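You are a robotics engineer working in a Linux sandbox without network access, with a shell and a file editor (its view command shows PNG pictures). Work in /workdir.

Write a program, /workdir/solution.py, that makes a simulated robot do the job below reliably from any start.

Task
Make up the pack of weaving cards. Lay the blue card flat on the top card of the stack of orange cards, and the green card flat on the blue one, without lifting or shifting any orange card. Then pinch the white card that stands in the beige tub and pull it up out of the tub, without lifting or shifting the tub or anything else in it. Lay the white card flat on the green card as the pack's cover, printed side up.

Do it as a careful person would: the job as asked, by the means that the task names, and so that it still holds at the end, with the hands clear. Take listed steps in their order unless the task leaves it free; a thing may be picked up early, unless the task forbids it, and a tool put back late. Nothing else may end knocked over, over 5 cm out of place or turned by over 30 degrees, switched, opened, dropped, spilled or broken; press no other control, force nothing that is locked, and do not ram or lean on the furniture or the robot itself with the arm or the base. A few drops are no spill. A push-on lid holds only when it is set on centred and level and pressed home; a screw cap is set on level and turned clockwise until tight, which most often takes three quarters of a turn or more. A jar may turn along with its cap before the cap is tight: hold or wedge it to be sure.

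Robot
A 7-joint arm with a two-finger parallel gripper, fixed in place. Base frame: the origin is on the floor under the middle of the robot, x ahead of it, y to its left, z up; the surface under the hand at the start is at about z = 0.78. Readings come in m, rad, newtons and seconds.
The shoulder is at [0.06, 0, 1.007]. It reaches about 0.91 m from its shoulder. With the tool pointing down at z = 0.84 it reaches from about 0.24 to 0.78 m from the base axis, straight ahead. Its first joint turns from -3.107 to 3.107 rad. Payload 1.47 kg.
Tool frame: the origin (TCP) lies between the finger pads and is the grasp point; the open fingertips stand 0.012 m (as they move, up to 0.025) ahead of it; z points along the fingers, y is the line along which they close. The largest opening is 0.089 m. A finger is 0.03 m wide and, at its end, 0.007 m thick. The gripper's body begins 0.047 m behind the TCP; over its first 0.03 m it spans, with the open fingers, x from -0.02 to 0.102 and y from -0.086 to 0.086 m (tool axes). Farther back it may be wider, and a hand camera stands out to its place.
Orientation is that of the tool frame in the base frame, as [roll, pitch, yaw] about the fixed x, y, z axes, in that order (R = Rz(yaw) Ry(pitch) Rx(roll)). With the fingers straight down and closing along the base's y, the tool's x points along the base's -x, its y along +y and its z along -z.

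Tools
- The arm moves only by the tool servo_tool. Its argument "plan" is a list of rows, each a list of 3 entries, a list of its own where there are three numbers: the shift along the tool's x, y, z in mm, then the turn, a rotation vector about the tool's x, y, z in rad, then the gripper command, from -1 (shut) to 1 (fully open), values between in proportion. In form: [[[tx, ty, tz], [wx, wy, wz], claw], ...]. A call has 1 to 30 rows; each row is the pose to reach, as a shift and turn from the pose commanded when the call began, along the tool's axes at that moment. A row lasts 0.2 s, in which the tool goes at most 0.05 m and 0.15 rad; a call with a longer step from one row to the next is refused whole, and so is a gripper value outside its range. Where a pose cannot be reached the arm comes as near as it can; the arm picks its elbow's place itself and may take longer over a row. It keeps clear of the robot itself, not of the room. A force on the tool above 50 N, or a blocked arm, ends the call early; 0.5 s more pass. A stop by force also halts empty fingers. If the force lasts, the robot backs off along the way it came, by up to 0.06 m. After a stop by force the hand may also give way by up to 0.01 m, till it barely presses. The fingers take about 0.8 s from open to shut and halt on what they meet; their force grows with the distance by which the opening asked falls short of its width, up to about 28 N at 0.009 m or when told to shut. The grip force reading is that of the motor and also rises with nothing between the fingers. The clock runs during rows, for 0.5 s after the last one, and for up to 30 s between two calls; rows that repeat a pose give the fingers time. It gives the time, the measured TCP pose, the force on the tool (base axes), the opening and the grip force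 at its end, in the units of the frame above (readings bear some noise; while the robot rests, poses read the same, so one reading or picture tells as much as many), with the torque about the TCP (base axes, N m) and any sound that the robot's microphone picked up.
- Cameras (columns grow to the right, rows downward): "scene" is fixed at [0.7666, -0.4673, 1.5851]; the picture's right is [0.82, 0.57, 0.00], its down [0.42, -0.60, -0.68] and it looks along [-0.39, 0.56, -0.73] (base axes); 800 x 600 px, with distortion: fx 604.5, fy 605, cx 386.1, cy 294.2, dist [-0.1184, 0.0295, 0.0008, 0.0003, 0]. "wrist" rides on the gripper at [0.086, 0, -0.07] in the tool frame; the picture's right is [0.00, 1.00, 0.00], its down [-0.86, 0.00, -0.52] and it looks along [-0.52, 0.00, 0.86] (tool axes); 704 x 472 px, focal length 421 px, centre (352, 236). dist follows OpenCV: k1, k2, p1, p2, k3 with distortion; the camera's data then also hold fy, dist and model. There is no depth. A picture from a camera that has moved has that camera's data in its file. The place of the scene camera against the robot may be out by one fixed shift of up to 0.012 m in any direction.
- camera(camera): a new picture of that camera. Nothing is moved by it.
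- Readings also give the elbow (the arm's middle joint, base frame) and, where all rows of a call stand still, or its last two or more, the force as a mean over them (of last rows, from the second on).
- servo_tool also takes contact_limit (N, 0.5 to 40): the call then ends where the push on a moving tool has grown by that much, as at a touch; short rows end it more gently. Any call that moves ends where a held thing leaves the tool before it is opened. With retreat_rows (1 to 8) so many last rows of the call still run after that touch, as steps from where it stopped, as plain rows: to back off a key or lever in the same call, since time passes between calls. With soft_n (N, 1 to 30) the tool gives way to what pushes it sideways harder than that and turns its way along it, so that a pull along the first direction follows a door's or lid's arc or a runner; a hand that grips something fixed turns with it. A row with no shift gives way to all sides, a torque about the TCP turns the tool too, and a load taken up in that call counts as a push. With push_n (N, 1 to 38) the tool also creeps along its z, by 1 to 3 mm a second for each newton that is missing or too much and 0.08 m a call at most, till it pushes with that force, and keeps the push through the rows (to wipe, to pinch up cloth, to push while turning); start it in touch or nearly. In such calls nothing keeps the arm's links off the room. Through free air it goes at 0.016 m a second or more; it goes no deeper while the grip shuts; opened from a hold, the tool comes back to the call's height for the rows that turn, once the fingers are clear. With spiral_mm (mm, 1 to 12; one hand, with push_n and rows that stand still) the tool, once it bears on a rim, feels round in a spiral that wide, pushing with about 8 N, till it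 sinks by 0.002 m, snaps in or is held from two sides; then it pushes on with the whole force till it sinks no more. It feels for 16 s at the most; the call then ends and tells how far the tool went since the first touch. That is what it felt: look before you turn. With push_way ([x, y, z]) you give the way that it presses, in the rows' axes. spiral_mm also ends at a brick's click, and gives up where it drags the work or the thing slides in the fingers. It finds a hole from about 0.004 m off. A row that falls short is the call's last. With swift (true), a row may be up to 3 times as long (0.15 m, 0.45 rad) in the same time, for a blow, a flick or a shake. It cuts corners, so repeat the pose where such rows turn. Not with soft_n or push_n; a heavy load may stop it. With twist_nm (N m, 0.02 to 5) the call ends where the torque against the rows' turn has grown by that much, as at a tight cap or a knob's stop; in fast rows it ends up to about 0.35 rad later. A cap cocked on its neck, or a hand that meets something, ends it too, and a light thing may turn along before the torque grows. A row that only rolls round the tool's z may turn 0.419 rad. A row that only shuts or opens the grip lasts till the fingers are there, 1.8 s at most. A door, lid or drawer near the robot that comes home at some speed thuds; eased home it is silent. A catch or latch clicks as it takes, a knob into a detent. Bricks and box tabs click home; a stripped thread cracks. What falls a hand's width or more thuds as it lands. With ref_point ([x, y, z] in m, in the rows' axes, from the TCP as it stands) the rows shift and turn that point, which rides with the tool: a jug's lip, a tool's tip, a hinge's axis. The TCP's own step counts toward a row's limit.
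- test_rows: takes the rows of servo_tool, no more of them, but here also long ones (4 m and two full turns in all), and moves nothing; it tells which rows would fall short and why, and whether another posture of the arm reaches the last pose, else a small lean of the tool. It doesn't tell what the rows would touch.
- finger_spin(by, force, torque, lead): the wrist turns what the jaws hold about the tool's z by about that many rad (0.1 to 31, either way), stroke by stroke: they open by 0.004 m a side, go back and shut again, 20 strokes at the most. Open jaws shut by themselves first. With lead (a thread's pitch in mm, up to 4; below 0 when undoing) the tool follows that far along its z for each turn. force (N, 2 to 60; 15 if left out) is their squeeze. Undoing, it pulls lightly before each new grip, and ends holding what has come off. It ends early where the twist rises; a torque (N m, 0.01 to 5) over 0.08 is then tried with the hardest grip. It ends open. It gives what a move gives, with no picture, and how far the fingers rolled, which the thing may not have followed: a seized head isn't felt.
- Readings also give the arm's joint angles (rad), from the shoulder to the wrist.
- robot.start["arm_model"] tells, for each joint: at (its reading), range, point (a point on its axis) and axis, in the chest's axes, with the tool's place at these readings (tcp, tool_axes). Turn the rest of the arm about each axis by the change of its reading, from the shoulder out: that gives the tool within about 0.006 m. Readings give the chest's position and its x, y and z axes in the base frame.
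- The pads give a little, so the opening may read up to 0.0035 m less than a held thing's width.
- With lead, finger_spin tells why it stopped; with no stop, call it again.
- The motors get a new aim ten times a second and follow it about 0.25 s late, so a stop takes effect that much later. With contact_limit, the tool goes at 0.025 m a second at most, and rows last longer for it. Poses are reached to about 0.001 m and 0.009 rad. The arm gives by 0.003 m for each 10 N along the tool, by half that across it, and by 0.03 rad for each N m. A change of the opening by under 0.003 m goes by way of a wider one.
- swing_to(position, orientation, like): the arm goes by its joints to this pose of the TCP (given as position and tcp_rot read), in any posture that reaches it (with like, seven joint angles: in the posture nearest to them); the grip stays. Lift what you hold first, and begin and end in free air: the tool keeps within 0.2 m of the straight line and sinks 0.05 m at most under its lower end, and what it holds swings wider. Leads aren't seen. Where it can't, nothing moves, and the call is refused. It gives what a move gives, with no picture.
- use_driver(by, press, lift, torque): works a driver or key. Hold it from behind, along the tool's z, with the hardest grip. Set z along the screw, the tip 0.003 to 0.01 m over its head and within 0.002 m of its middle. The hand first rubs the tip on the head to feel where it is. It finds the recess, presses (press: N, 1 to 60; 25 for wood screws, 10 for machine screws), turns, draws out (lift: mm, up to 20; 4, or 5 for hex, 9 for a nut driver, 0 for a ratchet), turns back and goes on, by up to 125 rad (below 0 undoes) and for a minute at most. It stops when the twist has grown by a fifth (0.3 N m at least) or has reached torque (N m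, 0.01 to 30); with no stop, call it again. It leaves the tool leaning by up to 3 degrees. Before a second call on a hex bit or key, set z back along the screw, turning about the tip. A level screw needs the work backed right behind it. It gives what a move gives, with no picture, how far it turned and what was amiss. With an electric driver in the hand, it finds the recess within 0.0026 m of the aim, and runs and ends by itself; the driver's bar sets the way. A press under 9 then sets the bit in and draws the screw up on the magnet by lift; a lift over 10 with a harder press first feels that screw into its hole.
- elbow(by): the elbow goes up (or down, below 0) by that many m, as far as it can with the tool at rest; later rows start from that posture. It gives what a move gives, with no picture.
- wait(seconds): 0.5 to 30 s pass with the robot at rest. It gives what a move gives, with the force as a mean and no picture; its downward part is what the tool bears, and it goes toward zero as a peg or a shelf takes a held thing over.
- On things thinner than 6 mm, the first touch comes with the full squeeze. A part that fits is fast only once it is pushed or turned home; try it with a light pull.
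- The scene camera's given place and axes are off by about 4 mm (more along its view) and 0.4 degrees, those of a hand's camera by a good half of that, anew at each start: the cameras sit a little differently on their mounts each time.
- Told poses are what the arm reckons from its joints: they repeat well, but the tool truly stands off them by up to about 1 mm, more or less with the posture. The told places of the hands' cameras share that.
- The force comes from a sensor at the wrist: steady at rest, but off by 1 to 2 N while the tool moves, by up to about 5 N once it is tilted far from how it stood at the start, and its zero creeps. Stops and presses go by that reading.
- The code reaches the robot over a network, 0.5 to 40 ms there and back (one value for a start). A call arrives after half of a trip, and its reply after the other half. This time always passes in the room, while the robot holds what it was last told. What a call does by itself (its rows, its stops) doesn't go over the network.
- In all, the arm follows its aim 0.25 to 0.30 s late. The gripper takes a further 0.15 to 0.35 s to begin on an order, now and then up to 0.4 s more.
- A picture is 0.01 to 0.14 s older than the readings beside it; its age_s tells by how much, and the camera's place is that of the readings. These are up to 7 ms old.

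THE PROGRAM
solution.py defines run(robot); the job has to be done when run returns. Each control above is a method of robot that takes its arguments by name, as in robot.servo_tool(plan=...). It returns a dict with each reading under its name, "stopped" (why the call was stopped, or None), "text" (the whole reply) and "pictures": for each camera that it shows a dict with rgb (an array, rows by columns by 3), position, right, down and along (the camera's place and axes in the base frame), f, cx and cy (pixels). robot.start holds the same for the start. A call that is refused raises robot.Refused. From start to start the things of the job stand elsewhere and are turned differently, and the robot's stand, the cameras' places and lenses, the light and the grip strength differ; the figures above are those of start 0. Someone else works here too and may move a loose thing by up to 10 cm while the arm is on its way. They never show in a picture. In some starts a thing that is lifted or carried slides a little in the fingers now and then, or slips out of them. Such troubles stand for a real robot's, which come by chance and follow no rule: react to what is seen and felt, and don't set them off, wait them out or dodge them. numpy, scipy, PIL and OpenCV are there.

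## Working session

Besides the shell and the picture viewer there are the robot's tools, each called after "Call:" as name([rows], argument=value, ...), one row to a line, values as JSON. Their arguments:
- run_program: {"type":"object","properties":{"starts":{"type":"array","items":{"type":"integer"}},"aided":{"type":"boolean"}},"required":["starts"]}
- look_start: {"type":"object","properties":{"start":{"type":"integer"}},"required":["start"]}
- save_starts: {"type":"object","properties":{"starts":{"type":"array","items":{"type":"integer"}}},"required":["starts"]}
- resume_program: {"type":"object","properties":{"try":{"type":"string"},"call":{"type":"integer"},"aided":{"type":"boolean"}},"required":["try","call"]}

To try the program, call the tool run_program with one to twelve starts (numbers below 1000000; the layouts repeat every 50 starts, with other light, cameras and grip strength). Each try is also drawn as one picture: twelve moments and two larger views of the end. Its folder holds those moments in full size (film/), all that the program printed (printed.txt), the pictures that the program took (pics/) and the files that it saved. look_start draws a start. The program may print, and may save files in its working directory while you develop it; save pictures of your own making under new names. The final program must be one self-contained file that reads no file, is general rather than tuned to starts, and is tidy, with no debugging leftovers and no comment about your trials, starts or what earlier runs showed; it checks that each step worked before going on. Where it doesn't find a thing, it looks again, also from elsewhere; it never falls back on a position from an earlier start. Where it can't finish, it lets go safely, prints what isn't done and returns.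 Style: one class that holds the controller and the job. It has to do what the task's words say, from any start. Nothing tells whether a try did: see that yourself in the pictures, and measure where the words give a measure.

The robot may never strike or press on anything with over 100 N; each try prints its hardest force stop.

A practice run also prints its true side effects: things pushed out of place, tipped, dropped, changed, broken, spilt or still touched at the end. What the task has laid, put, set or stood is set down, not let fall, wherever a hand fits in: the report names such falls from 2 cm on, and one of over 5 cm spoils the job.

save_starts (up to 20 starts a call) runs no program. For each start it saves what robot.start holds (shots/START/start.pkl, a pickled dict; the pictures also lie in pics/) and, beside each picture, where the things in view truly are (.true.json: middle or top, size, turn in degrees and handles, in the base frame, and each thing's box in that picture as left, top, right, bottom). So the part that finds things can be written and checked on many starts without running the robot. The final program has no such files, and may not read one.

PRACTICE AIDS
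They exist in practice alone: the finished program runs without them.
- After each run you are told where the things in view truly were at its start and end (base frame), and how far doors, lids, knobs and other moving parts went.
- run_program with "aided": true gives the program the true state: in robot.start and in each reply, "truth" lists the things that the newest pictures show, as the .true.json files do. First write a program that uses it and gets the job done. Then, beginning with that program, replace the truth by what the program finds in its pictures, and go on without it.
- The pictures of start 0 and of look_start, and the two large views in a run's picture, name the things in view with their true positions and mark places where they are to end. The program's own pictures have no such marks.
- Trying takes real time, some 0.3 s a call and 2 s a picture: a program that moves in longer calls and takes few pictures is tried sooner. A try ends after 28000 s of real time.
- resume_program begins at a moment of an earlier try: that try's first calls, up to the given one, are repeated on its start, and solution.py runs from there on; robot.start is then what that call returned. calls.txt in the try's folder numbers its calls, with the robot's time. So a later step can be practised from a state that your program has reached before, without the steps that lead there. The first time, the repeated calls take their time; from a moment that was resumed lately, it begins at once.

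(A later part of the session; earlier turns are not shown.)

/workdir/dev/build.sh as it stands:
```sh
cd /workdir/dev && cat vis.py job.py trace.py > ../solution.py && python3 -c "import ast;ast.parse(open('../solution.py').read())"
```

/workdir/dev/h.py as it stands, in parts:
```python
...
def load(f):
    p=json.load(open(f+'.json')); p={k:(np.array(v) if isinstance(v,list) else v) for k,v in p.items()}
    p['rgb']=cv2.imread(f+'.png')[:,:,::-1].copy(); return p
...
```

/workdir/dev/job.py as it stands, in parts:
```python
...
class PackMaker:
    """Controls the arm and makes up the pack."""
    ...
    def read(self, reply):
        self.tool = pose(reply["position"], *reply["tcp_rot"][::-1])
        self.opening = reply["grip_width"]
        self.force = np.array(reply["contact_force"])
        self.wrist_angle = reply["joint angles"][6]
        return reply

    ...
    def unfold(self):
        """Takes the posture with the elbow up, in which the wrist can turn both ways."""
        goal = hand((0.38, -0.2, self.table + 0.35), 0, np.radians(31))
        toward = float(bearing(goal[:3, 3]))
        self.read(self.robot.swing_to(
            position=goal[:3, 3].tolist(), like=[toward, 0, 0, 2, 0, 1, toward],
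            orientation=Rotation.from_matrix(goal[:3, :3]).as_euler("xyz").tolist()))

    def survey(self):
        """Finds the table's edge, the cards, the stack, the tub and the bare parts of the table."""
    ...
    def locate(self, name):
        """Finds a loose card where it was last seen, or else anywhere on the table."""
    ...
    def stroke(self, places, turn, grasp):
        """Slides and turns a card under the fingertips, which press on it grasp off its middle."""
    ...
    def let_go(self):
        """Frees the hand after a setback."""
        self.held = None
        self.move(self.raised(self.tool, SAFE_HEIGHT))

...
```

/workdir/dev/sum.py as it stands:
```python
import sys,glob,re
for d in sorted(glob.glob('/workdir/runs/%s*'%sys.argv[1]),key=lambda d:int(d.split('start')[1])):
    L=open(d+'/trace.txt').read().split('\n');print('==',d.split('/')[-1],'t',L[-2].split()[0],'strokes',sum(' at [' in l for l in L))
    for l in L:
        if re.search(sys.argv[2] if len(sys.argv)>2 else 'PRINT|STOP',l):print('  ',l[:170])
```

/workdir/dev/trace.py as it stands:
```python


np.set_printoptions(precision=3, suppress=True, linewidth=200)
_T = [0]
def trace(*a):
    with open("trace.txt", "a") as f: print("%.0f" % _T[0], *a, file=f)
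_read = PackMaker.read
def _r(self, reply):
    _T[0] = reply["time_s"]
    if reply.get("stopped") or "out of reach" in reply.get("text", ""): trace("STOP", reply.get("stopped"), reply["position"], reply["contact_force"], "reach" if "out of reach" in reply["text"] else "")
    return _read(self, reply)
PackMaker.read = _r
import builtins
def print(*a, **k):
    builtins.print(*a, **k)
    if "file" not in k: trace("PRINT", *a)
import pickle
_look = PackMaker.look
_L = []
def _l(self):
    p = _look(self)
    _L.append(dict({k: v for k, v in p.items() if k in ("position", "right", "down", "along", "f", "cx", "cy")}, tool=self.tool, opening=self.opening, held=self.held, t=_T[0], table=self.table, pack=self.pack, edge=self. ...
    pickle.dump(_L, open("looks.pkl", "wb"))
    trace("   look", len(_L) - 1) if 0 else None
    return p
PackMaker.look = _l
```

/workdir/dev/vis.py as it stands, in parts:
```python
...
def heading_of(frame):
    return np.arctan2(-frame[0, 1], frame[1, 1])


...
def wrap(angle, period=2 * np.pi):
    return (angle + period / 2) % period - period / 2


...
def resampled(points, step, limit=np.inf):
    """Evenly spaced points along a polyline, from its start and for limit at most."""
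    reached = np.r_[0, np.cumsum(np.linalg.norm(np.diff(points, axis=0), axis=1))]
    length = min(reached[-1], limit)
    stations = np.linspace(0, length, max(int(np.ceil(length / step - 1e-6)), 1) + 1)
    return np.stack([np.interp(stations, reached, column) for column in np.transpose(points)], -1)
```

```bash
cd /workdir/dev && python3 sum.py 015 'PRINT|STOP|laid'; grep -v "^.* blue at" ../runs/015_start1/trace.txt | cut -c1-150 | sed -n 6,40p
```

```text
== 015_start1 t 378 strokes 20
   144 laid [-0.836  0.539  1.19 ] 0.41952906933802026
   194 STOP stopped in row 8: the force on the tool passed its limit at 50 N (the readings are from after the stop); the commanded pose is now the measured one [0.3226, -0.0
   195 PRINT green card: the card would not slide (stopped in row 8: the force on the tool passed its limit at 50 N (the readings are from after the stop); the commanded pos
   238 STOP stopped in row 3: the force on the tool passed its limit at 50 N (the readings are from after the stop); the commanded pose is now the measured one [0.3338, -0.2
   239 PRINT green card: the card would not slide (stopped in row 3: the force on the tool passed its limit at 50 N (the readings are from after the stop); the commanded pos
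   279 STOP stopped in row 9: the held thing left the tool; the commanded pose is now the measured one [0.4179, -0.1826, 0.8424] [1.0, 0.9, -0.1] 
   279 PRINT green card: the card has left the fingers
   342 laid [-0.939  0.167  0.369] -0.04712243385240692
   378 laid [-0.032  0.919  1.263] 0.5952753593735332
== 015_start2 t 304 strokes 16
   92 laid [ 0.561 -0.352  6.773] -0.11251918230069687
   207 STOP stopped in row 13: the held thing left the tool; the commanded pose is now the measured one [0.5358, 0.1801, 0.8434] [2.5, -2.1, -0.9] 
   207 PRINT green card: the card has left the fingers
   270 laid [ 0.515 -0.538  7.428] -0.16496536999459166
   304 laid [-0.082  0.899 -0.917] 0.24983838858249255
== 015_start3 t 202 strokes 9
   96 laid [0.235 0.668 0.415] -0.3318641726421583
   173 laid [ 2.453  0.437 -4.684] 0.62730971602682
   202 laid [-0.075  0.598  0.808] 0.21157719725828247
== 015_start4 t 172 strokes 7
   90 laid [-0.327 -0.573  1.047] 0.4065740517808705
   137 laid [ 0.953  1.177 -0.358] -0.15147936696985384
   172 laid [-0.878 -0.459  0.895] -0.7283574751645109
== 015_start5 t 317 strokes 17
   74 STOP stopped in row 17: the held thing left the tool; the commanded pose is now the measured one [0.5081, 0.2289, 0.8432] [0.9, -1.8, 0.9] 
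   74 PRINT blue card: the card has left the fingers
   150 STOP stopped in row 12: the held thing left the tool; the commanded pose is now the measured one [0.4964, 0.223, 0.8429] [2.5, -2.4, 0.1] 
   150 PRINT blue card: the card has left the fingers
   212 laid [ 0.464 -0.405  7.468] -0.1521075320049201
   227 STOP stopped in row 29: the force on the tool passed its limit at 50 N (the readings are from after the stop); the commanded pose is now the measured one [0.3962, 0.2
   229 PRINT green card: the card would not slide (stopped in row 29: the force on the tool passed its limit at 50 N (the readings are from after the stop); the commanded po
   290 laid [0.718 0.068 7.724] 0.09868972247500642
   317 laid [ 0.058 -0.277  0.614] 0.13502182917765823
== 015_start6 t 171 strokes 8
   77 laid [0.589 0.165 7.326] 0.09146260439169628
   144 laid [-0.494 -0.114  0.432] -0.1103988368816333
   171 laid [0.678 0.329 0.37 ] -0.04105376452333255
== 015_start7 t 189 strokes 9
   85 laid [-0.606 -0.248  0.631] 0.12835956286132882
   152 laid [-0.233 -0.959  0.326] 0.170634509171643
   189 laid [-0.788  0.547  1.87 ] 0.06005794975874624
== 015_start8 t 8 strokes 0
   8 STOP None [0.4249, 0.1042, 1.124] [-0.3, -0.1, 0.0] reach
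   8 PRINT stuck the hand has not arrived (out of reach)
139 down dip 6.0 False [-0.552  0.63  -0.423] [ 0.6 -0.6 -0.3]
144 laid [-0.836  0.539  1.19 ] 0.41952906933802026
150 green at [0.299 0.2   0.781] inset 31.5 skew -4.8 berth [ 0.31 -0.31] table 0.7801
171 green at [0.317 0.096 0.781] inset 49.3 skew 0.3 berth [ 0.31 -0.31] table 0.7801
186 green at [0.324 0.006 0.781] inset 55.3 skew 1.3 berth [ 0.31 -0.31] table 0.7801
194 STOP stopped in row 8: the force on the tool passed its limit at 50 N (the readings are from after the stop); the commanded pose is now the measur
195 PRINT green card: the card would not slide (stopped in row 8: the force on the tool passed its limit at 50 N (the readings are from after the stop
198 green at [ 0.323 -0.013  0.781] inset 54.9 skew 1.0 berth [ 0.31 -0.31] table 0.7801
214 green at [ 0.323 -0.113  0.781] inset 54.2 skew -0.9 berth [ 0.31 -0.31] table 0.7801
232 green at [ 0.325 -0.211  0.781] inset 54.8 skew -0.4 berth [ 0.31 -0.31] table 0.7801
238 STOP stopped in row 3: the force on the tool passed its limit at 50 N (the readings are from after the stop); the commanded pose is now the measur
239 PRINT green card: the card would not slide (stopped in row 3: the force on the tool passed its limit at 50 N (the readings are from after the stop
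242 green at [ 0.326 -0.213  0.781] inset 56.0 skew -0.6 berth [ 0.31 -0.31] table 0.7801
258 green at [ 0.299 -0.295  0.781] inset 28.4 skew -1.1 berth [ 0.31 -0.31] table 0.7801
268 green at [ 0.279 -0.296  0.781] inset 8.3 skew 0.1 berth [ 0.31 -0.31] table 0.7801
270 before pinch [ 0.122 -0.138  0.   ] q 1.00
274 pinch 0.0608 of 0.0612 [ 0.6 -0.4 -0.5]
276 hold [ 0.694 -1.089  0.429] [-0.231 -0.967 -0.126] q 1.00 w 0.0608
279 STOP stopped in row 9: the held thing left the tool; the commanded pose is now the measured one [0.4179, -0.1826, 0.8424] [1.0, 0.9, -0.1] 
279 PRINT green card: the card has left the fingers
284 green at [ 0.364 -0.256  0.781] inset 93.1 skew -5.8 berth [ 0.31 -0.31] table 0.7801
299 green at [ 0.292 -0.299  0.781] inset 20.5 skew -0.9 berth [ 0.31 -0.31] table 0.7801
308 green at [ 0.281 -0.301  0.781] inset 10.6 skew -0.8 berth [ 0.31 -0.31] table 0.7801
316 green at [ 0.28  -0.302  0.781] inset 9.6 skew 0.1 berth [ 0.31 -0.31] table 0.7801
319 before pinch [0.153 0.031 0.   ] q 1.00
323 pinch 0.0608 of 0.0612 [ 0.4 -0.4  0.2]
326 hold [ 0.811 -1.15   0.203] [-0.01  -2.056  0.253] q 1.00 w 0.0608
334 hold [-0.475 -0.254  0.349] [0.153 0.104 0.039] q 1.00 w 0.0608
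337 down dip 5.5 False [ 0.195 -0.091 -0.663] [ 0.6 -0.4  0. ]
342 laid [-0.939  0.167  0.369] -0.04712243385240692
344 cover [0.474 0.259 0.846] [-166.693   57.691] q 0.84 True
353 cover close [ 1.083 -0.238 -0.364] q 0.93
358 pinch 0.0760 of 0.0764 [ 0.3 -0.3  0.1]
361 hold [ 0.656 -0.709  1.246] [ 2.525 -1.446 -0.59 ] q 0.96 w 0.0760
370 hold [ 0.105 -1.1   -4.357] [ 0.953  3.722 -0.447] q 0.64 w 0.0760
```

```bash
cd /workdir/dev && python3 sum.py 015 'hold|down' | cut -c1-100 | awk '/==/{print;next}{printf "%s |", $0; if($0~/down/)print ""}' | sed 's/  */ /g; s/w 0.0[0-9]*//g' | cut -c1-330; for s in 1 2 3 4 5 6 7; do grep -m1 "blue at" ../runs/015_start$s/trace.txt | cut -c1-40; grep -m1 "green at" ../runs/015_start$s/trace.txt | cut -c1-40; done | paste - -; grep -h "50 N" ../runs/015_start[15]/trace.txt | grep STOP | sed 's/.*measured one//'; cat ../runs/015_start8/calls.txt; ls ../runs/015_start8
```

```text
== 015_start1 t 378 strokes 20
 128 hold [0.815 0.885 0.012] [-0.497 -0.725 -0.122] q 1.00  | 136 hold [ 0.207 -0.167 -1.578] [ 0.415 3.084 -0.014] q 0.97  | 139 down dip 6.0 False [-0.552 0.63 -0.423] [ 0.6 -0.6 -0.3] |
 276 hold [ 0.694 -1.089 0.429] [-0.231 -0.967 -0.126] q 1.00  | 326 hold [ 0.811 -1.15 0.203] [-0.01 -2.056 0.253] q 1.00  | 334 hold [-0.475 -0.254 0.349] [0.153 0.104 0.039] q 1.00  | 337 down dip 5.5 False [ 0.195 -0.091 -0.663] [ 0.6 -0.4 0. ] |
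 361 hold [ 0.656 -0.709 1.246] [ 2.525 -1.446 -0.59 ] q 0.96  | 370 hold [ 0.105 -1.1 -4.357] [ 0.953 3.722 -0.447] q 0.64  | 372 down dip 1.0 False [ 0.243 -0.09 0.841] [0.7 0.3 0.9] |
== 015_start2 t 304 strokes 16
 80 hold [1.4 0.186 0.369] [ 0.016 -1.645 -0.186] q 0.97  | 85 hold [-0.06 0.051 -2.468] [-0.021 6.438 0.365] q 0.98  | 88 down dip 6.5 False [ 0.031 -0.547 -0.373] [ 0.4 -0.2 -0.4] |
 204 hold [1.131 0.118 0.802] [-0.18 -2.5 -0.533] q 0.98  | 258 hold [0.07 0.339 0.779] [-0.397 -1.361 0.023] q 1.00  | 263 hold [-0.19 0.061 -2.309] [0.517 4.393 0.042] q 1.00  | 266 down dip 5.5 False [-0.225 0.601 -0.505] [ 0.1 0. -0.4] |
 288 hold [-0.13 -0.508 0.448] [-1.708 -0.877 0.05 ] q 0.98  | 296 hold [ 0.693 0.666 -5.237] [-0.153 6.641 -0.038] q 1.00  | 299 down dip 0.0 False [-0.483 -1.038 -2.122] [ 0. 0.2 -0.4] |
== 015_start3 t 202 strokes 9
 83 hold [ 0.792 -0.797 0.249] [-0.109 -1.64 -0.211] q 1.00  | 87 hold [-0.242 -0.479 -0.332] [-0.032 0.246 0.048] q 1.00  | 90 down dip 5.5 False [0.484 0.049 0.097] [-1. 0.4 -0.1] |
 162 hold [ 0.485 -0.689 0.573] [-0.143 -2.428 0.371] q 0.97  | 166 hold [ 0.193 -0.334 -0.137] [-0.016 0.158 -0.017] q 1.00  | 168 down dip 5.0 False [ 0.049 -0.293 0.829] [-0.6 0.7 -0.8] |
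 189 hold [ 0.316 -0.32 1.184] [-1.068 -1.204 0.211] q 0.86  | 194 hold [ 0.617 -0.361 0.746] [ 0.141 0.072 -0.076] q 0.94  | 196 down dip 0.5 False [ 0.145 -0.032 0.32 ] [-1.4 1.2 -1.8] |
== 015_start4 t 172 strokes 7
 77 hold [ 2.176 -1.636 1.014] [-0.172 -1.094 0.628] q 1.00  | 81 hold [0.086 0.199 0.001] [ 0.139 0.07 -0.076] q 1.00  | 84 down dip 7.0 False [ 0.188 0.228 -1.15 ] [0.1 0.1 0.1] |
 125 hold [ 1.423 -1.849 0.91 ] [ 0.01 -3.045 0.895] q 0.95  | 129 hold [-0.635 0.15 0.092] [-0.066 0.049 -0.016] q 1.00  | 132 down dip 5.5 False [-0.045 -1.045 0.168] [ 0.3 -0.6 0.9] |
 156 hold [-0.189 -0.304 0.349] [-0.188 -1.035 -0.114] q 1.00  | 164 hold [-0.047 -1.106 -0.212] [0.081 0.332 0.17 ] q 1.00  | 166 down dip 0.0 False [-0.345 -0.448 -0.094] [0.1 0.2 0. ] |
== 015_start5 t 317 strokes 17
 70 hold [ 0.525 -1.039 0.515] [ 0.055 -0.824 0.307] q 0.97  | 147 hold [ 0.749 -1.267 0.972] [-0.226 -1.136 0.082] q 1.00  | 201 hold [ 0.577 -0.378 1.137] [-0.09 0.406 -0.035] q 1.00  | 205 hold [-0.081 -0.294 -4.971] [-0.016 8.281 0.239] q 1.00  | 208 down dip 6.0 False [-0.021 -0.274 -0.563] [ 0.5 -0.4 0.2] |
 278 hold [0.013 0.002 0.852] [-0.243 0.05 -0.202] q 1.00  | 282 hold [ 0.042 -0.194 0.19 ] [ 0.261 0.166 -0.029] q 0.97  | 285 down dip 7.0 False [ 0.114 0.682 -0.982] [0.3 0.2 0.5] |
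 304 hold [-0.103 -0.089 -0.436] [-0.111 -0.514 -0.016] q 0.98  | 309 hold [ 0.751 -0.094 -2.122] [ 0.096 2.706 -0.035] q 0.98  | 311 down dip 0.0 False [0.007 0.071 0.921] [1.3 0. 1.5] |
== 015_start6 t 171 strokes 8
 64 hold [ 0.137 -1.447 1.998] [ 0.081 -0.323 0.084] q 0.97  | 69 hold [-0.469 0.5 -0.398] [0.009 0.003 0.051] q 0.95  | 72 down dip 6.0 False [ 0.164 0.282 -0.731] [ 0.7 0.2 -0.1] |
 132 hold [-0.083 -0.666 0.095] [-0.598 -1.991 -0.082] q 0.95  | 136 hold [ 0.043 -0.108 0.396] [0.219 0.333 0.129] q 1.00  | 139 down dip 5.5 False [-0.148 -0.143 0.157] [ 0.5 -0.4 0. ] |
 158 hold [0.099 0.499 0.717] [ 0.844 -0.847 0.005] q 1.00  | 163 hold [ 0.758 -0.162 -0.294] [0.098 0.134 0.071] q 1.00  | 166 down dip 0.0 False [0.381 0.402 0.225] [ 1.5 -0.3 0.2] |
== 015_start7 t 189 strokes 9
 73 hold [0.911 0.17 1.297] [ 0.16 -1.282 0.039] q 1.00  | 78 hold [ 0.114 -0.252 -0.517] [ 0.209 -0.087 -0.037] q 1.00  | 81 down dip 6.0 False [-0.45 -0.34 1.591] [ 0.7 -0.8 2.3] |
 140 hold [1.369 0.858 0.627] [-0.197 0.587 0.781] q 0.97  | 144 hold [ 0.426 -0.236 -0.135] [0.006 0.111 0.018] q 1.00  | 147 down dip 6.5 False [-0.061 0.151 0.363] [0.1 0. 0.5] |
 171 hold [0.419 0.1 0.25 ] [ 0.888 -0.569 0.064] q 0.94  | 179 hold [ 0.285 0.877 -1.604] [0.099 2.25 0.002] q 0.98  | 182 down dip 0.5 False [-1.211 -0.059 -0.71 ] [1.2 0.5 1.7] |
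== 015_start8 t 8 strokes 0
22 blue at [0.392 0.12  0.781] inset 120	150 green at [0.299 0.2   0.781] inset 3
20 blue at [0.496 0.204 0.781] inset 173	95 green at [0.567 0.033 0.781] inset 24
20 blue at [0.436 0.4   0.781] inset 213	99 green at [0.405 0.244 0.78 ] inset 18
20 blue at [0.531 0.295 0.781] inset 212	94 green at [0.379 0.296 0.78 ] inset 59
20 blue at [0.434 0.569 0.781] inset 161	215 green at [0.484 0.22  0.781] inset 2
21 blue at [0.406 0.447 0.781] inset 85.	80 green at [0.489 0.434 0.781] inset 16
21 blue at [0.387 0.366 0.781] inset 63.	88 green at [0.507 0.256 0.78 ] inset 18
 [0.3226, -0.018, 0.8058] [0.2, 0.3, 0.5] 
 [0.3338, -0.2137, 0.8058] [-0.1, 0.1, 1.6] 
 [0.3962, 0.274, 0.8059] [0.3, 0.0, 0.7] 
1 2.9 s swing_to
2 4.0 s servo_tool
3 4.0 s camera
4 7.0 s servo_tool
5 7.0 s camera
6 8.1 s servo_tool
calls.txt
film
film.png
looks.pkl
pics
printed.txt
solution.py
trace.txt
```

View /workdir/runs/015_start8/film.png

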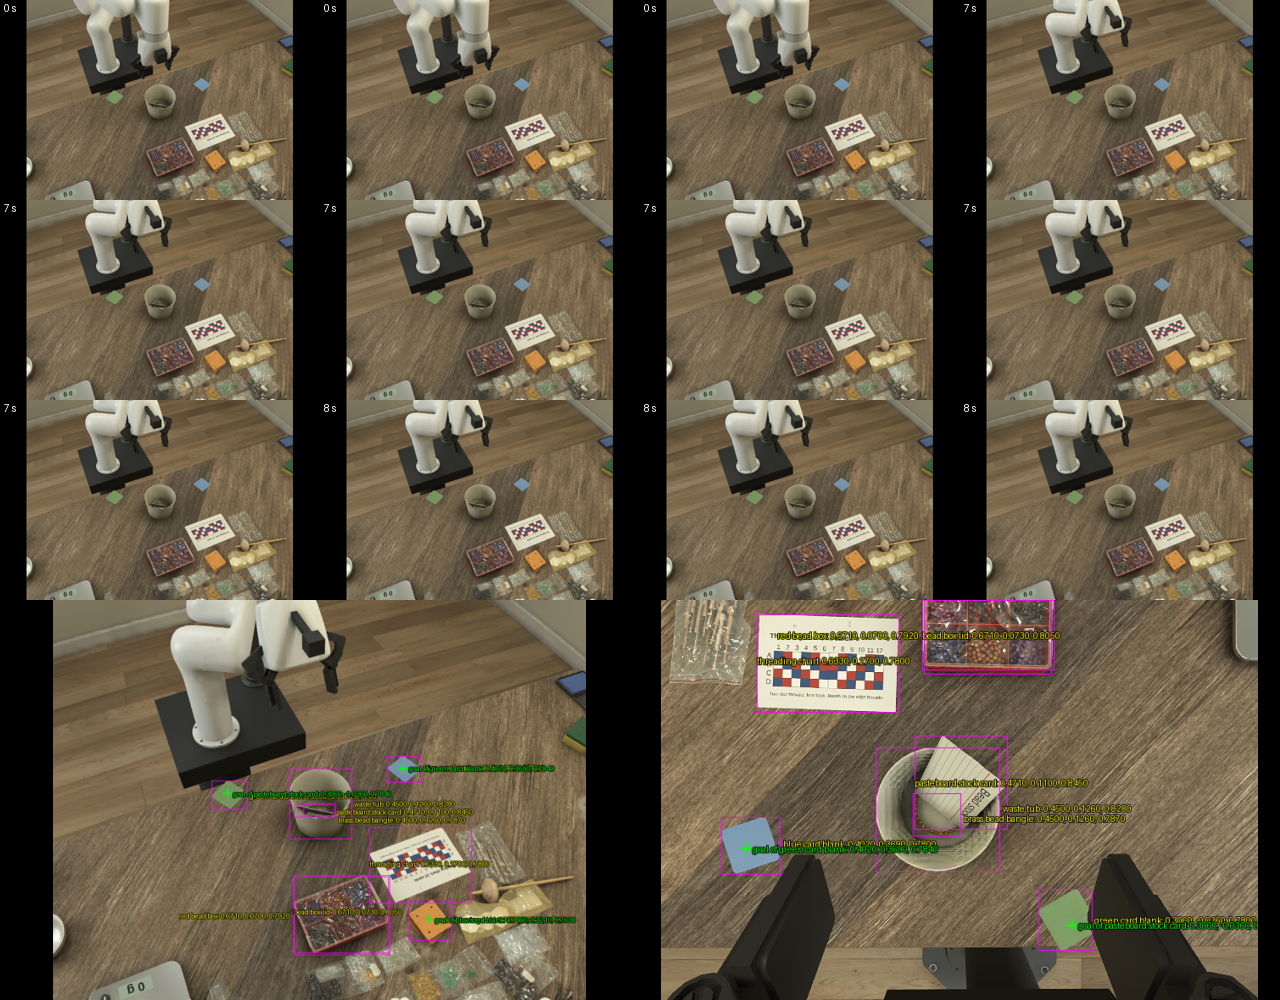

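```bash
cd /workdir/dev && python3 - <<'E'
s=open('trace.py').read()
s=s.replace('''trace("STOP", reply.get("stopped"), reply["position"], reply["contact_force"], "reach" if "out of reach" in reply["text"] else "")''','''trace("STOP", (reply.get("stopped") or "")[8:62], reply["position"], reply["contact_force"], reply["joint angles"], [l for l in reply["text"].split("\\n") if "reach" in l])
    with open("joints.txt", "a") as f: builtins.print("%.1f" % _T[0], reply["position"], reply["joint angles"], reply["elbow"], reply["contact_force"], reply["grip_width"], reply["finger_force"], file=f)''')
open('trace.py','w').write(s)
E
cat > exp1.py <<'E'

def run(robot):
    global PRESS_FORCE, STANCE
    m = PackMaker(robot); m.unfold(); m.survey()
    c0 = np.array([0.38, 0.42]); rng = np.random.default_rng(1)
    m.locate("blue")
    for F, W, stp in ((6, 0.02, 0.004), (4, 0.02, 0.004), (6, 0.02, 0.007), (6, 0.012, 0.004), (9, 0.02, 0.004)):
        PRESS_FORCE, STANCE = F, W
        out = []; stops = 0
        for k in range(14):
            a = m.loose["blue"].copy(); goal = c0 + rng.uniform(-1, 1, 2) * [0.04, 0.03] + [0, 0.07 * (-1) ** k]
            places = resampled([a[:2, 3], goal], stp, 0.12); turn = rng.uniform(-0.7, 0.7)
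            try: m.stroke(places, turn, np.zeros(2))
            except Setback as e: stops += 1; m.let_go(); m.locate("blue"); continue
            m.locate("blue"); b = m.loose["blue"]; d = places[-1] - places[0]
            out.append(((b - a)[:2, 3] @ d / (d @ d), (wrap(heading_of(b) - heading_of(a) - turn, np.pi / 2) + turn) / turn))
        out = np.array(out); print(F, W, stp, "stops", stops, "follow", np.percentile(out[:, 0], [0, 50, 100]), "turn", np.percentile(out[:, 1], [10, 50, 90]))
E
cat vis.py job.py trace.py exp1.py > ../solution.py
```

```text
(no output)
```

Call:
run_program(starts=[8,3])

```text
start 8: the program crashed; ended at 8 s after 6 calls; force stops 0; side effects: stock card doesn't lie flat; picture: runs/016_start8/film.png
truly, at the start (base frame, m): blue card blank middle [0.402, 0.369, 0.78], turned -162.0 degrees; weaving card middle [0.749, 0.221, 0.789], turned -83.0 degrees; green card blank middle [0.306, -0.036, 0.78], turned 120.0 degrees; pasteboard stock card middle [0.471, 0.11, 0.845], turned 142.0 degrees; waste tub middle [0.45, 0.126, 0.828], turned 52.0 degrees; brass bead bangle middle [0.45, 0.126, 0.787], turned 52.0 degrees; bead box lid middle [0.671, 0.073, 0.805], turned to -0.0 degrees (shut 0.0, open 170.0); red bead box middle [0.671, 0.07, 0.792], turned -91.0 degrees; threading chart middle [0.633, 0.27, 0.78], its own corners [[0.577, 0.36, 0.78], [0.571, 0.184, 0.78], [0.689, 0.18, 0.78], [0.695, 0.356, 0.78]], 100% lying open; weaving card middle [0.749, 0.221, 0.789], turned -83.0 degrees; weaving card middle [0.749, 0.222, 0.788], turned -83.0 degrees; weaving card middle [0.75, 0.221, 0.787], turned -84.0 degrees; weaving card middle [0.75, 0.221, 0.786], turned -83.0 degrees; weaving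 card middle [0.75, 0.22, 0.785], turned -84.0 degrees; weaving card middle [0.751, 0.22, 0.784], turned -83.0 degrees; weaving card middle [0.752, 0.22, 0.783], turned -80.0 degrees
truly, at the end (base frame, m): blue card blank middle [0.402, 0.369, 0.78], turned -162.0 degrees; weaving card middle [0.749, 0.221, 0.789], turned -83.0 degrees; green card blank middle [0.306, -0.036, 0.78], turned 120.0 degrees; pasteboard stock card middle [0.471, 0.11, 0.845], turned 142.0 degrees; waste tub middle [0.45, 0.126, 0.828], turned 52.0 degrees; brass bead bangle middle [0.45, 0.126, 0.787], turned 52.0 degrees; bead box lid middle [0.671, 0.073, 0.805], turned to -0.0 degrees (shut 0.0, open 170.0); red bead box middle [0.671, 0.07, 0.792], turned -91.0 degrees; threading chart middle [0.633, 0.27, 0.78], its own corners [[0.577, 0.36, 0.78], [0.571, 0.184, 0.78], [0.689, 0.18, 0.78], [0.695, 0.356, 0.78]], 100% lying open
truly, parts that move: bead box lid turns from 0 (shut) to 170 (open) degrees: -0 at the start, -0 to -0 on the way, -0 at the end
Traceback (most recent call last):
  File "solution.py", line 985, in run
    m = PackMaker(robot); m.unfold(); m.survey()
                                      ~~~~~~~~^^
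  File "solution.py", line 602, in survey
    pictures.append(self.look_down(spot, SURVEY_HEIGHT))
                    ~~~~~~~~~~~~~~^^^^^^^^^^^^^^^^^^^^^
  File "solution.py", line 585, in look_down
    self.travel(tool, FULL_OPENING)
    ~~~~~~~~~~~^^^^^^^^^^^^^^^^^^^^
  File "solution.py", line 566, in travel
    self.move(self.raised(self.tool, height), self.raised(goal, height), goal, opening=opening)
    ~~~~~~~~~^^^^^^^^^^^^^^^^^^^^^^^^^^^^^^^^^^^^^^^^^^^^^^^^^^^^^^^^^^^^^^^^^^^^^^^^^^^^^^^^^^
  File "solution.py", line 546, in move
    raise Setback(f"the hand has not arrived ({stopped or 'out of reach'})")
<run_path>.Setback: the hand has not arrived (out of reach)

start 3: the program ran to its end; ended at 1236 s after 661 calls; force stops 0; side effects: stock card doesn't lie flat; picture: runs/016_start3/film.png
truly, at the start (base frame, m): blue card blank middle [0.436, 0.4, 0.78], turned -55.0 degrees; weaving card middle [0.699, 0.221, 0.789], turned -83.0 degrees; green card blank middle [0.405, 0.244, 0.78], turned -114.0 degrees; pasteboard stock card middle [0.426, 0.037, 0.845], turned 62.0 degrees; waste tub middle [0.439, 0.061, 0.828], turned -28.0 degrees; brass bead bangle middle [0.439, 0.061, 0.787], turned -28.0 degrees; bead box lid middle [0.621, 0.073, 0.805], turned to -0.0 degrees (shut 0.0, open 170.0); red bead box middle [0.621, 0.07, 0.792], turned -91.0 degrees; threading chart middle [0.583, 0.27, 0.78], its own corners [[0.527, 0.36, 0.78], [0.521, 0.184, 0.78], [0.639, 0.18, 0.78], [0.645, 0.356, 0.78]], 100% lying open
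truly, at the end (base frame, m): blue card blank middle [0.364, 0.381, 0.78], turned 71.0 degrees; weaving card middle [0.699, 0.221, 0.789], turned -83.0 degrees; green card blank middle [0.405, 0.244, 0.78], turned -114.0 degrees; pasteboard stock card middle [0.426, 0.037, 0.845], turned 62.0 degrees; waste tub middle [0.439, 0.061, 0.828], turned -28.0 degrees; threading chart middle [0.583, 0.27, 0.78], its own corners [[0.527, 0.36, 0.78], [0.521, 0.184, 0.78], [0.639, 0.18, 0.78], [0.645, 0.356, 0.78]], 100% lying open; lace bobbin bag middle [0.629, 0.417, 0.789], turned -90.0 degrees; brass bead bangle middle [0.439, 0.061, 0.787], turned -28.0 degrees; drop spindle middle [0.72, 0.429, 0.796], turned -13.0 degrees; weaving card middle [0.699, 0.221, 0.789], turned -83.0 degrees; weaving card middle [0.7, 0.22, 0.785], turned -84.0 degrees; weaving card middle [0.701, 0.22, 0.784], turned -83.0 degrees; weaving card middle [0.702, 0.22, 0.783], turned -80.0 degrees; weaving card middle [0.703, 0.219, 0.781], turned -77.0 degrees; weaving card middle [0.703, 0.219, 0.78], turned -73.0 degrees; old shell piece bag middle [0.736, 0.323, 0.786], turned -90.0 degrees
truly, parts that move: bead box lid turns from 0 (shut) to 170 (open) degrees: -0 at the start, -0 to -0 on the way, -0 at the end; bead scale tare button slides from 0 (shut) to 2 (open) mm: -0 at the start, -0 to -0 on the way, -0 at the end
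6 0.02 0.004 stops 0 follow [0.751 0.829 1.135] turn [0.709 0.769 1.006]
4 0.02 0.004 stops 0 follow [0.716 0.769 0.848] turn [0.408 0.714 0.857]
6 0.02 0.007 stops 0 follow [0.683 0.765 0.82 ] turn [0.464 0.705 0.816]
6 0.012 0.004 stops 0 follow [0.754 0.806 0.883] turn [0.728 0.84  0.883]
9 0.02 0.004 stops 0 follow [0.756 0.869 0.937] turn [0.57  0.834 0.939]
```

```bash
cd /workdir/runs; cat 016_start8/trace.txt 016_start8/joints.txt; head -8 016_start3/joints.txt; python3 - <<'E'
import pickle,numpy as np
np.set_printoptions(precision=2,suppress=True,linewidth=200)
print(np.array(pickle.load(open('../shots/8/start.pkl','rb'))['arm_model']['range']).T)
for s in range(0,40,3):
    d=pickle.load(open(f'../shots/{s}/start.pkl','rb'));print(s,d['joint angles'],d['position'])
E
```

```text
8 STOP  [0.4249, 0.1042, 1.124] [-0.5, -0.3, 0.0] [-0.592, -0.977, 0.607, 2.381, 0.6, 1.101, -0.209] ["out of reach, approached as far as the arm can: row 2 (row 2: the arm would meet the robot's body; short by 0.035 m and 0.0 rad)"]
0.0 [0.451, 0.103, 1.0427] [0.979, -0.319, -0.625, 2.082, -0.19, 1.328, -2.714] [0.0572, -0.06, 1.299] [0.0, 0.0, 0.0] 0.0888 0.0
2.9 [0.3801, -0.2001, 1.1302] [-0.675, -0.672, -0.056, 2.334, 0.36, 1.087, -0.833] [-0.0522, 0.086, 1.269] [-0.3, -0.3, 0.2] 0.0888 0.2
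4.0 [0.3629, -0.2196, 1.1251] [-0.684, -0.67, -0.113, 2.339, 0.346, 1.098, -0.89] [-0.0531, 0.085, 1.2689] [0.2, -0.2, -0.3] 0.0888 0.1
7.0 [0.4255, 0.101, 1.1244] [-0.595, -0.976, 0.602, 2.382, 0.599, 1.101, -0.216] [-0.1039, 0.147, 1.2071] [-0.4, 0.0, 0.1] 0.0888 0.1
8.1 [0.4249, 0.1042, 1.124] [-0.592, -0.977, 0.607, 2.381, 0.6, 1.101, -0.209] [-0.1052, 0.147, 1.206] [-0.5, -0.3, 0.0] 0.0888 0.0
0.0 [0.3872, 0.0608, 1.0724] [1.344, -0.81, -0.761, 2.168, -0.524, 1.616, -2.405] [0.0541, -0.1889, 1.237] [0.0, 0.0, 0.0] 0.0887 0.2
3.0 [0.3802, -0.1999, 1.1302] [-0.677, -0.668, -0.052, 2.327, 0.356, 1.094, -0.826] [-0.051, 0.0861, 1.2689] [-1.2, 1.1, -1.5] 0.0887 0.1
4.2 [0.3631, -0.2204, 1.1241] [-0.684, -0.674, -0.113, 2.346, 0.346, 1.087, -0.892] [-0.054, 0.085, 1.269] [-0.9, 1.3, -1.4] 0.0887 0.1
7.6 [0.4227, 0.1006, 1.1254] [-0.401, -0.897, 0.506, 2.403, 0.428, 1.023, -0.08] [-0.1141, 0.1018, 1.2258] [-1.3, 1.0, -1.4] 0.0887 0.1
10.8 [0.3622, 0.4393, 1.1263] [-0.534, -0.515, 1.368, 1.759, 0.098, 1.127, 0.873] [-0.0301, 0.113, 1.267] [-0.8, 1.0, -1.3] 0.0887 0.0
13.7 [0.6036, 0.2593, 1.1233] [-1.372, -0.234, 1.766, 1.717, 0.003, 0.88, 0.456] [0.0948, 0.0871, 1.29] [-1.0, 1.4, -1.6] 0.0887 0.1
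18.3 [0.4358, 0.4023, 0.9006] [-1.534, -0.504, 2.213, 1.791, 0.456, 1.08, 0.164] [0.0961, 0.1708, 1.248] [0.5, 0.0, 0.5] 0.0203 0.1
20.6 [0.434, 0.3997, 0.835] [-1.651, -0.546, 2.379, 1.873, 0.478, 0.913, -0.55] [0.1109, 0.1808, 1.2381] [0.1, 0.5, -0.5] 0.0203 0.2
[[-3.05 -2.02 -3.05 -0.05 -3.05 -1.66 -3.05]
 [ 3.05  2.06  3.05  3.16  3.05  3.11  3.05]]
0 [-1.649, -0.785, 0.834, 2.138, 0.552, 1.592, 2.168] [0.3811, -0.1437, 1.0653]
3 [1.344, -0.81, -0.761, 2.168, -0.524, 1.616, -2.405] [0.3872, 0.0608, 1.0724]
6 [0.937, -0.321, -0.665, 2.166, -0.208, 1.239, -2.775] [0.4567, 0.075, 1.0114]
9 [1.045, 0.049, 0.003, 1.761, 0.0, 1.332, -2.091] [0.3056, 0.4282, 1.0445]
12 [0.569, -0.094, -0.087, 1.916, -0.009, 1.319, -2.656] [0.4612, 0.207, 1.0463]
15 [1.187, -0.063, 0.051, 1.852, 0.003, 1.351, -1.906] [0.2107, 0.436, 1.057]
18 [1.023, -0.066, 0.031, 1.862, 0.002, 1.346, -2.089] [0.2868, 0.4002, 1.055]
21 [1.183, -0.309, -0.016, 2.133, -0.005, 1.319, -1.976] [0.2138, 0.3554, 1.0447]
24 [1.323, -0.838, -0.775, 2.178, -0.548, 1.627, -2.431] [0.389, 0.0433, 1.0693]
27 [1.243, -0.853, -0.791, 2.215, -0.565, 1.6, -2.505] [0.3914, 0.0164, 1.056]
30 [0.937, -0.223, 0.012, 2.03, 0.003, 1.337, -2.192] [0.2999, 0.3364, 1.0536]
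33 [0.97, 0.086, 0.005, 1.518, 0.0, 1.536, -2.164] [0.3395, 0.4128, 1.1137]
36 [-1.831, -0.915, 1.262, 1.791, 0.86, 1.674, 2.517] [0.534, 0.009, 1.0367]
39 [0.827, -0.093, 0.014, 2.012, 0.002, 1.22, -2.302] [0.3596, 0.3353, 1.0122]
```

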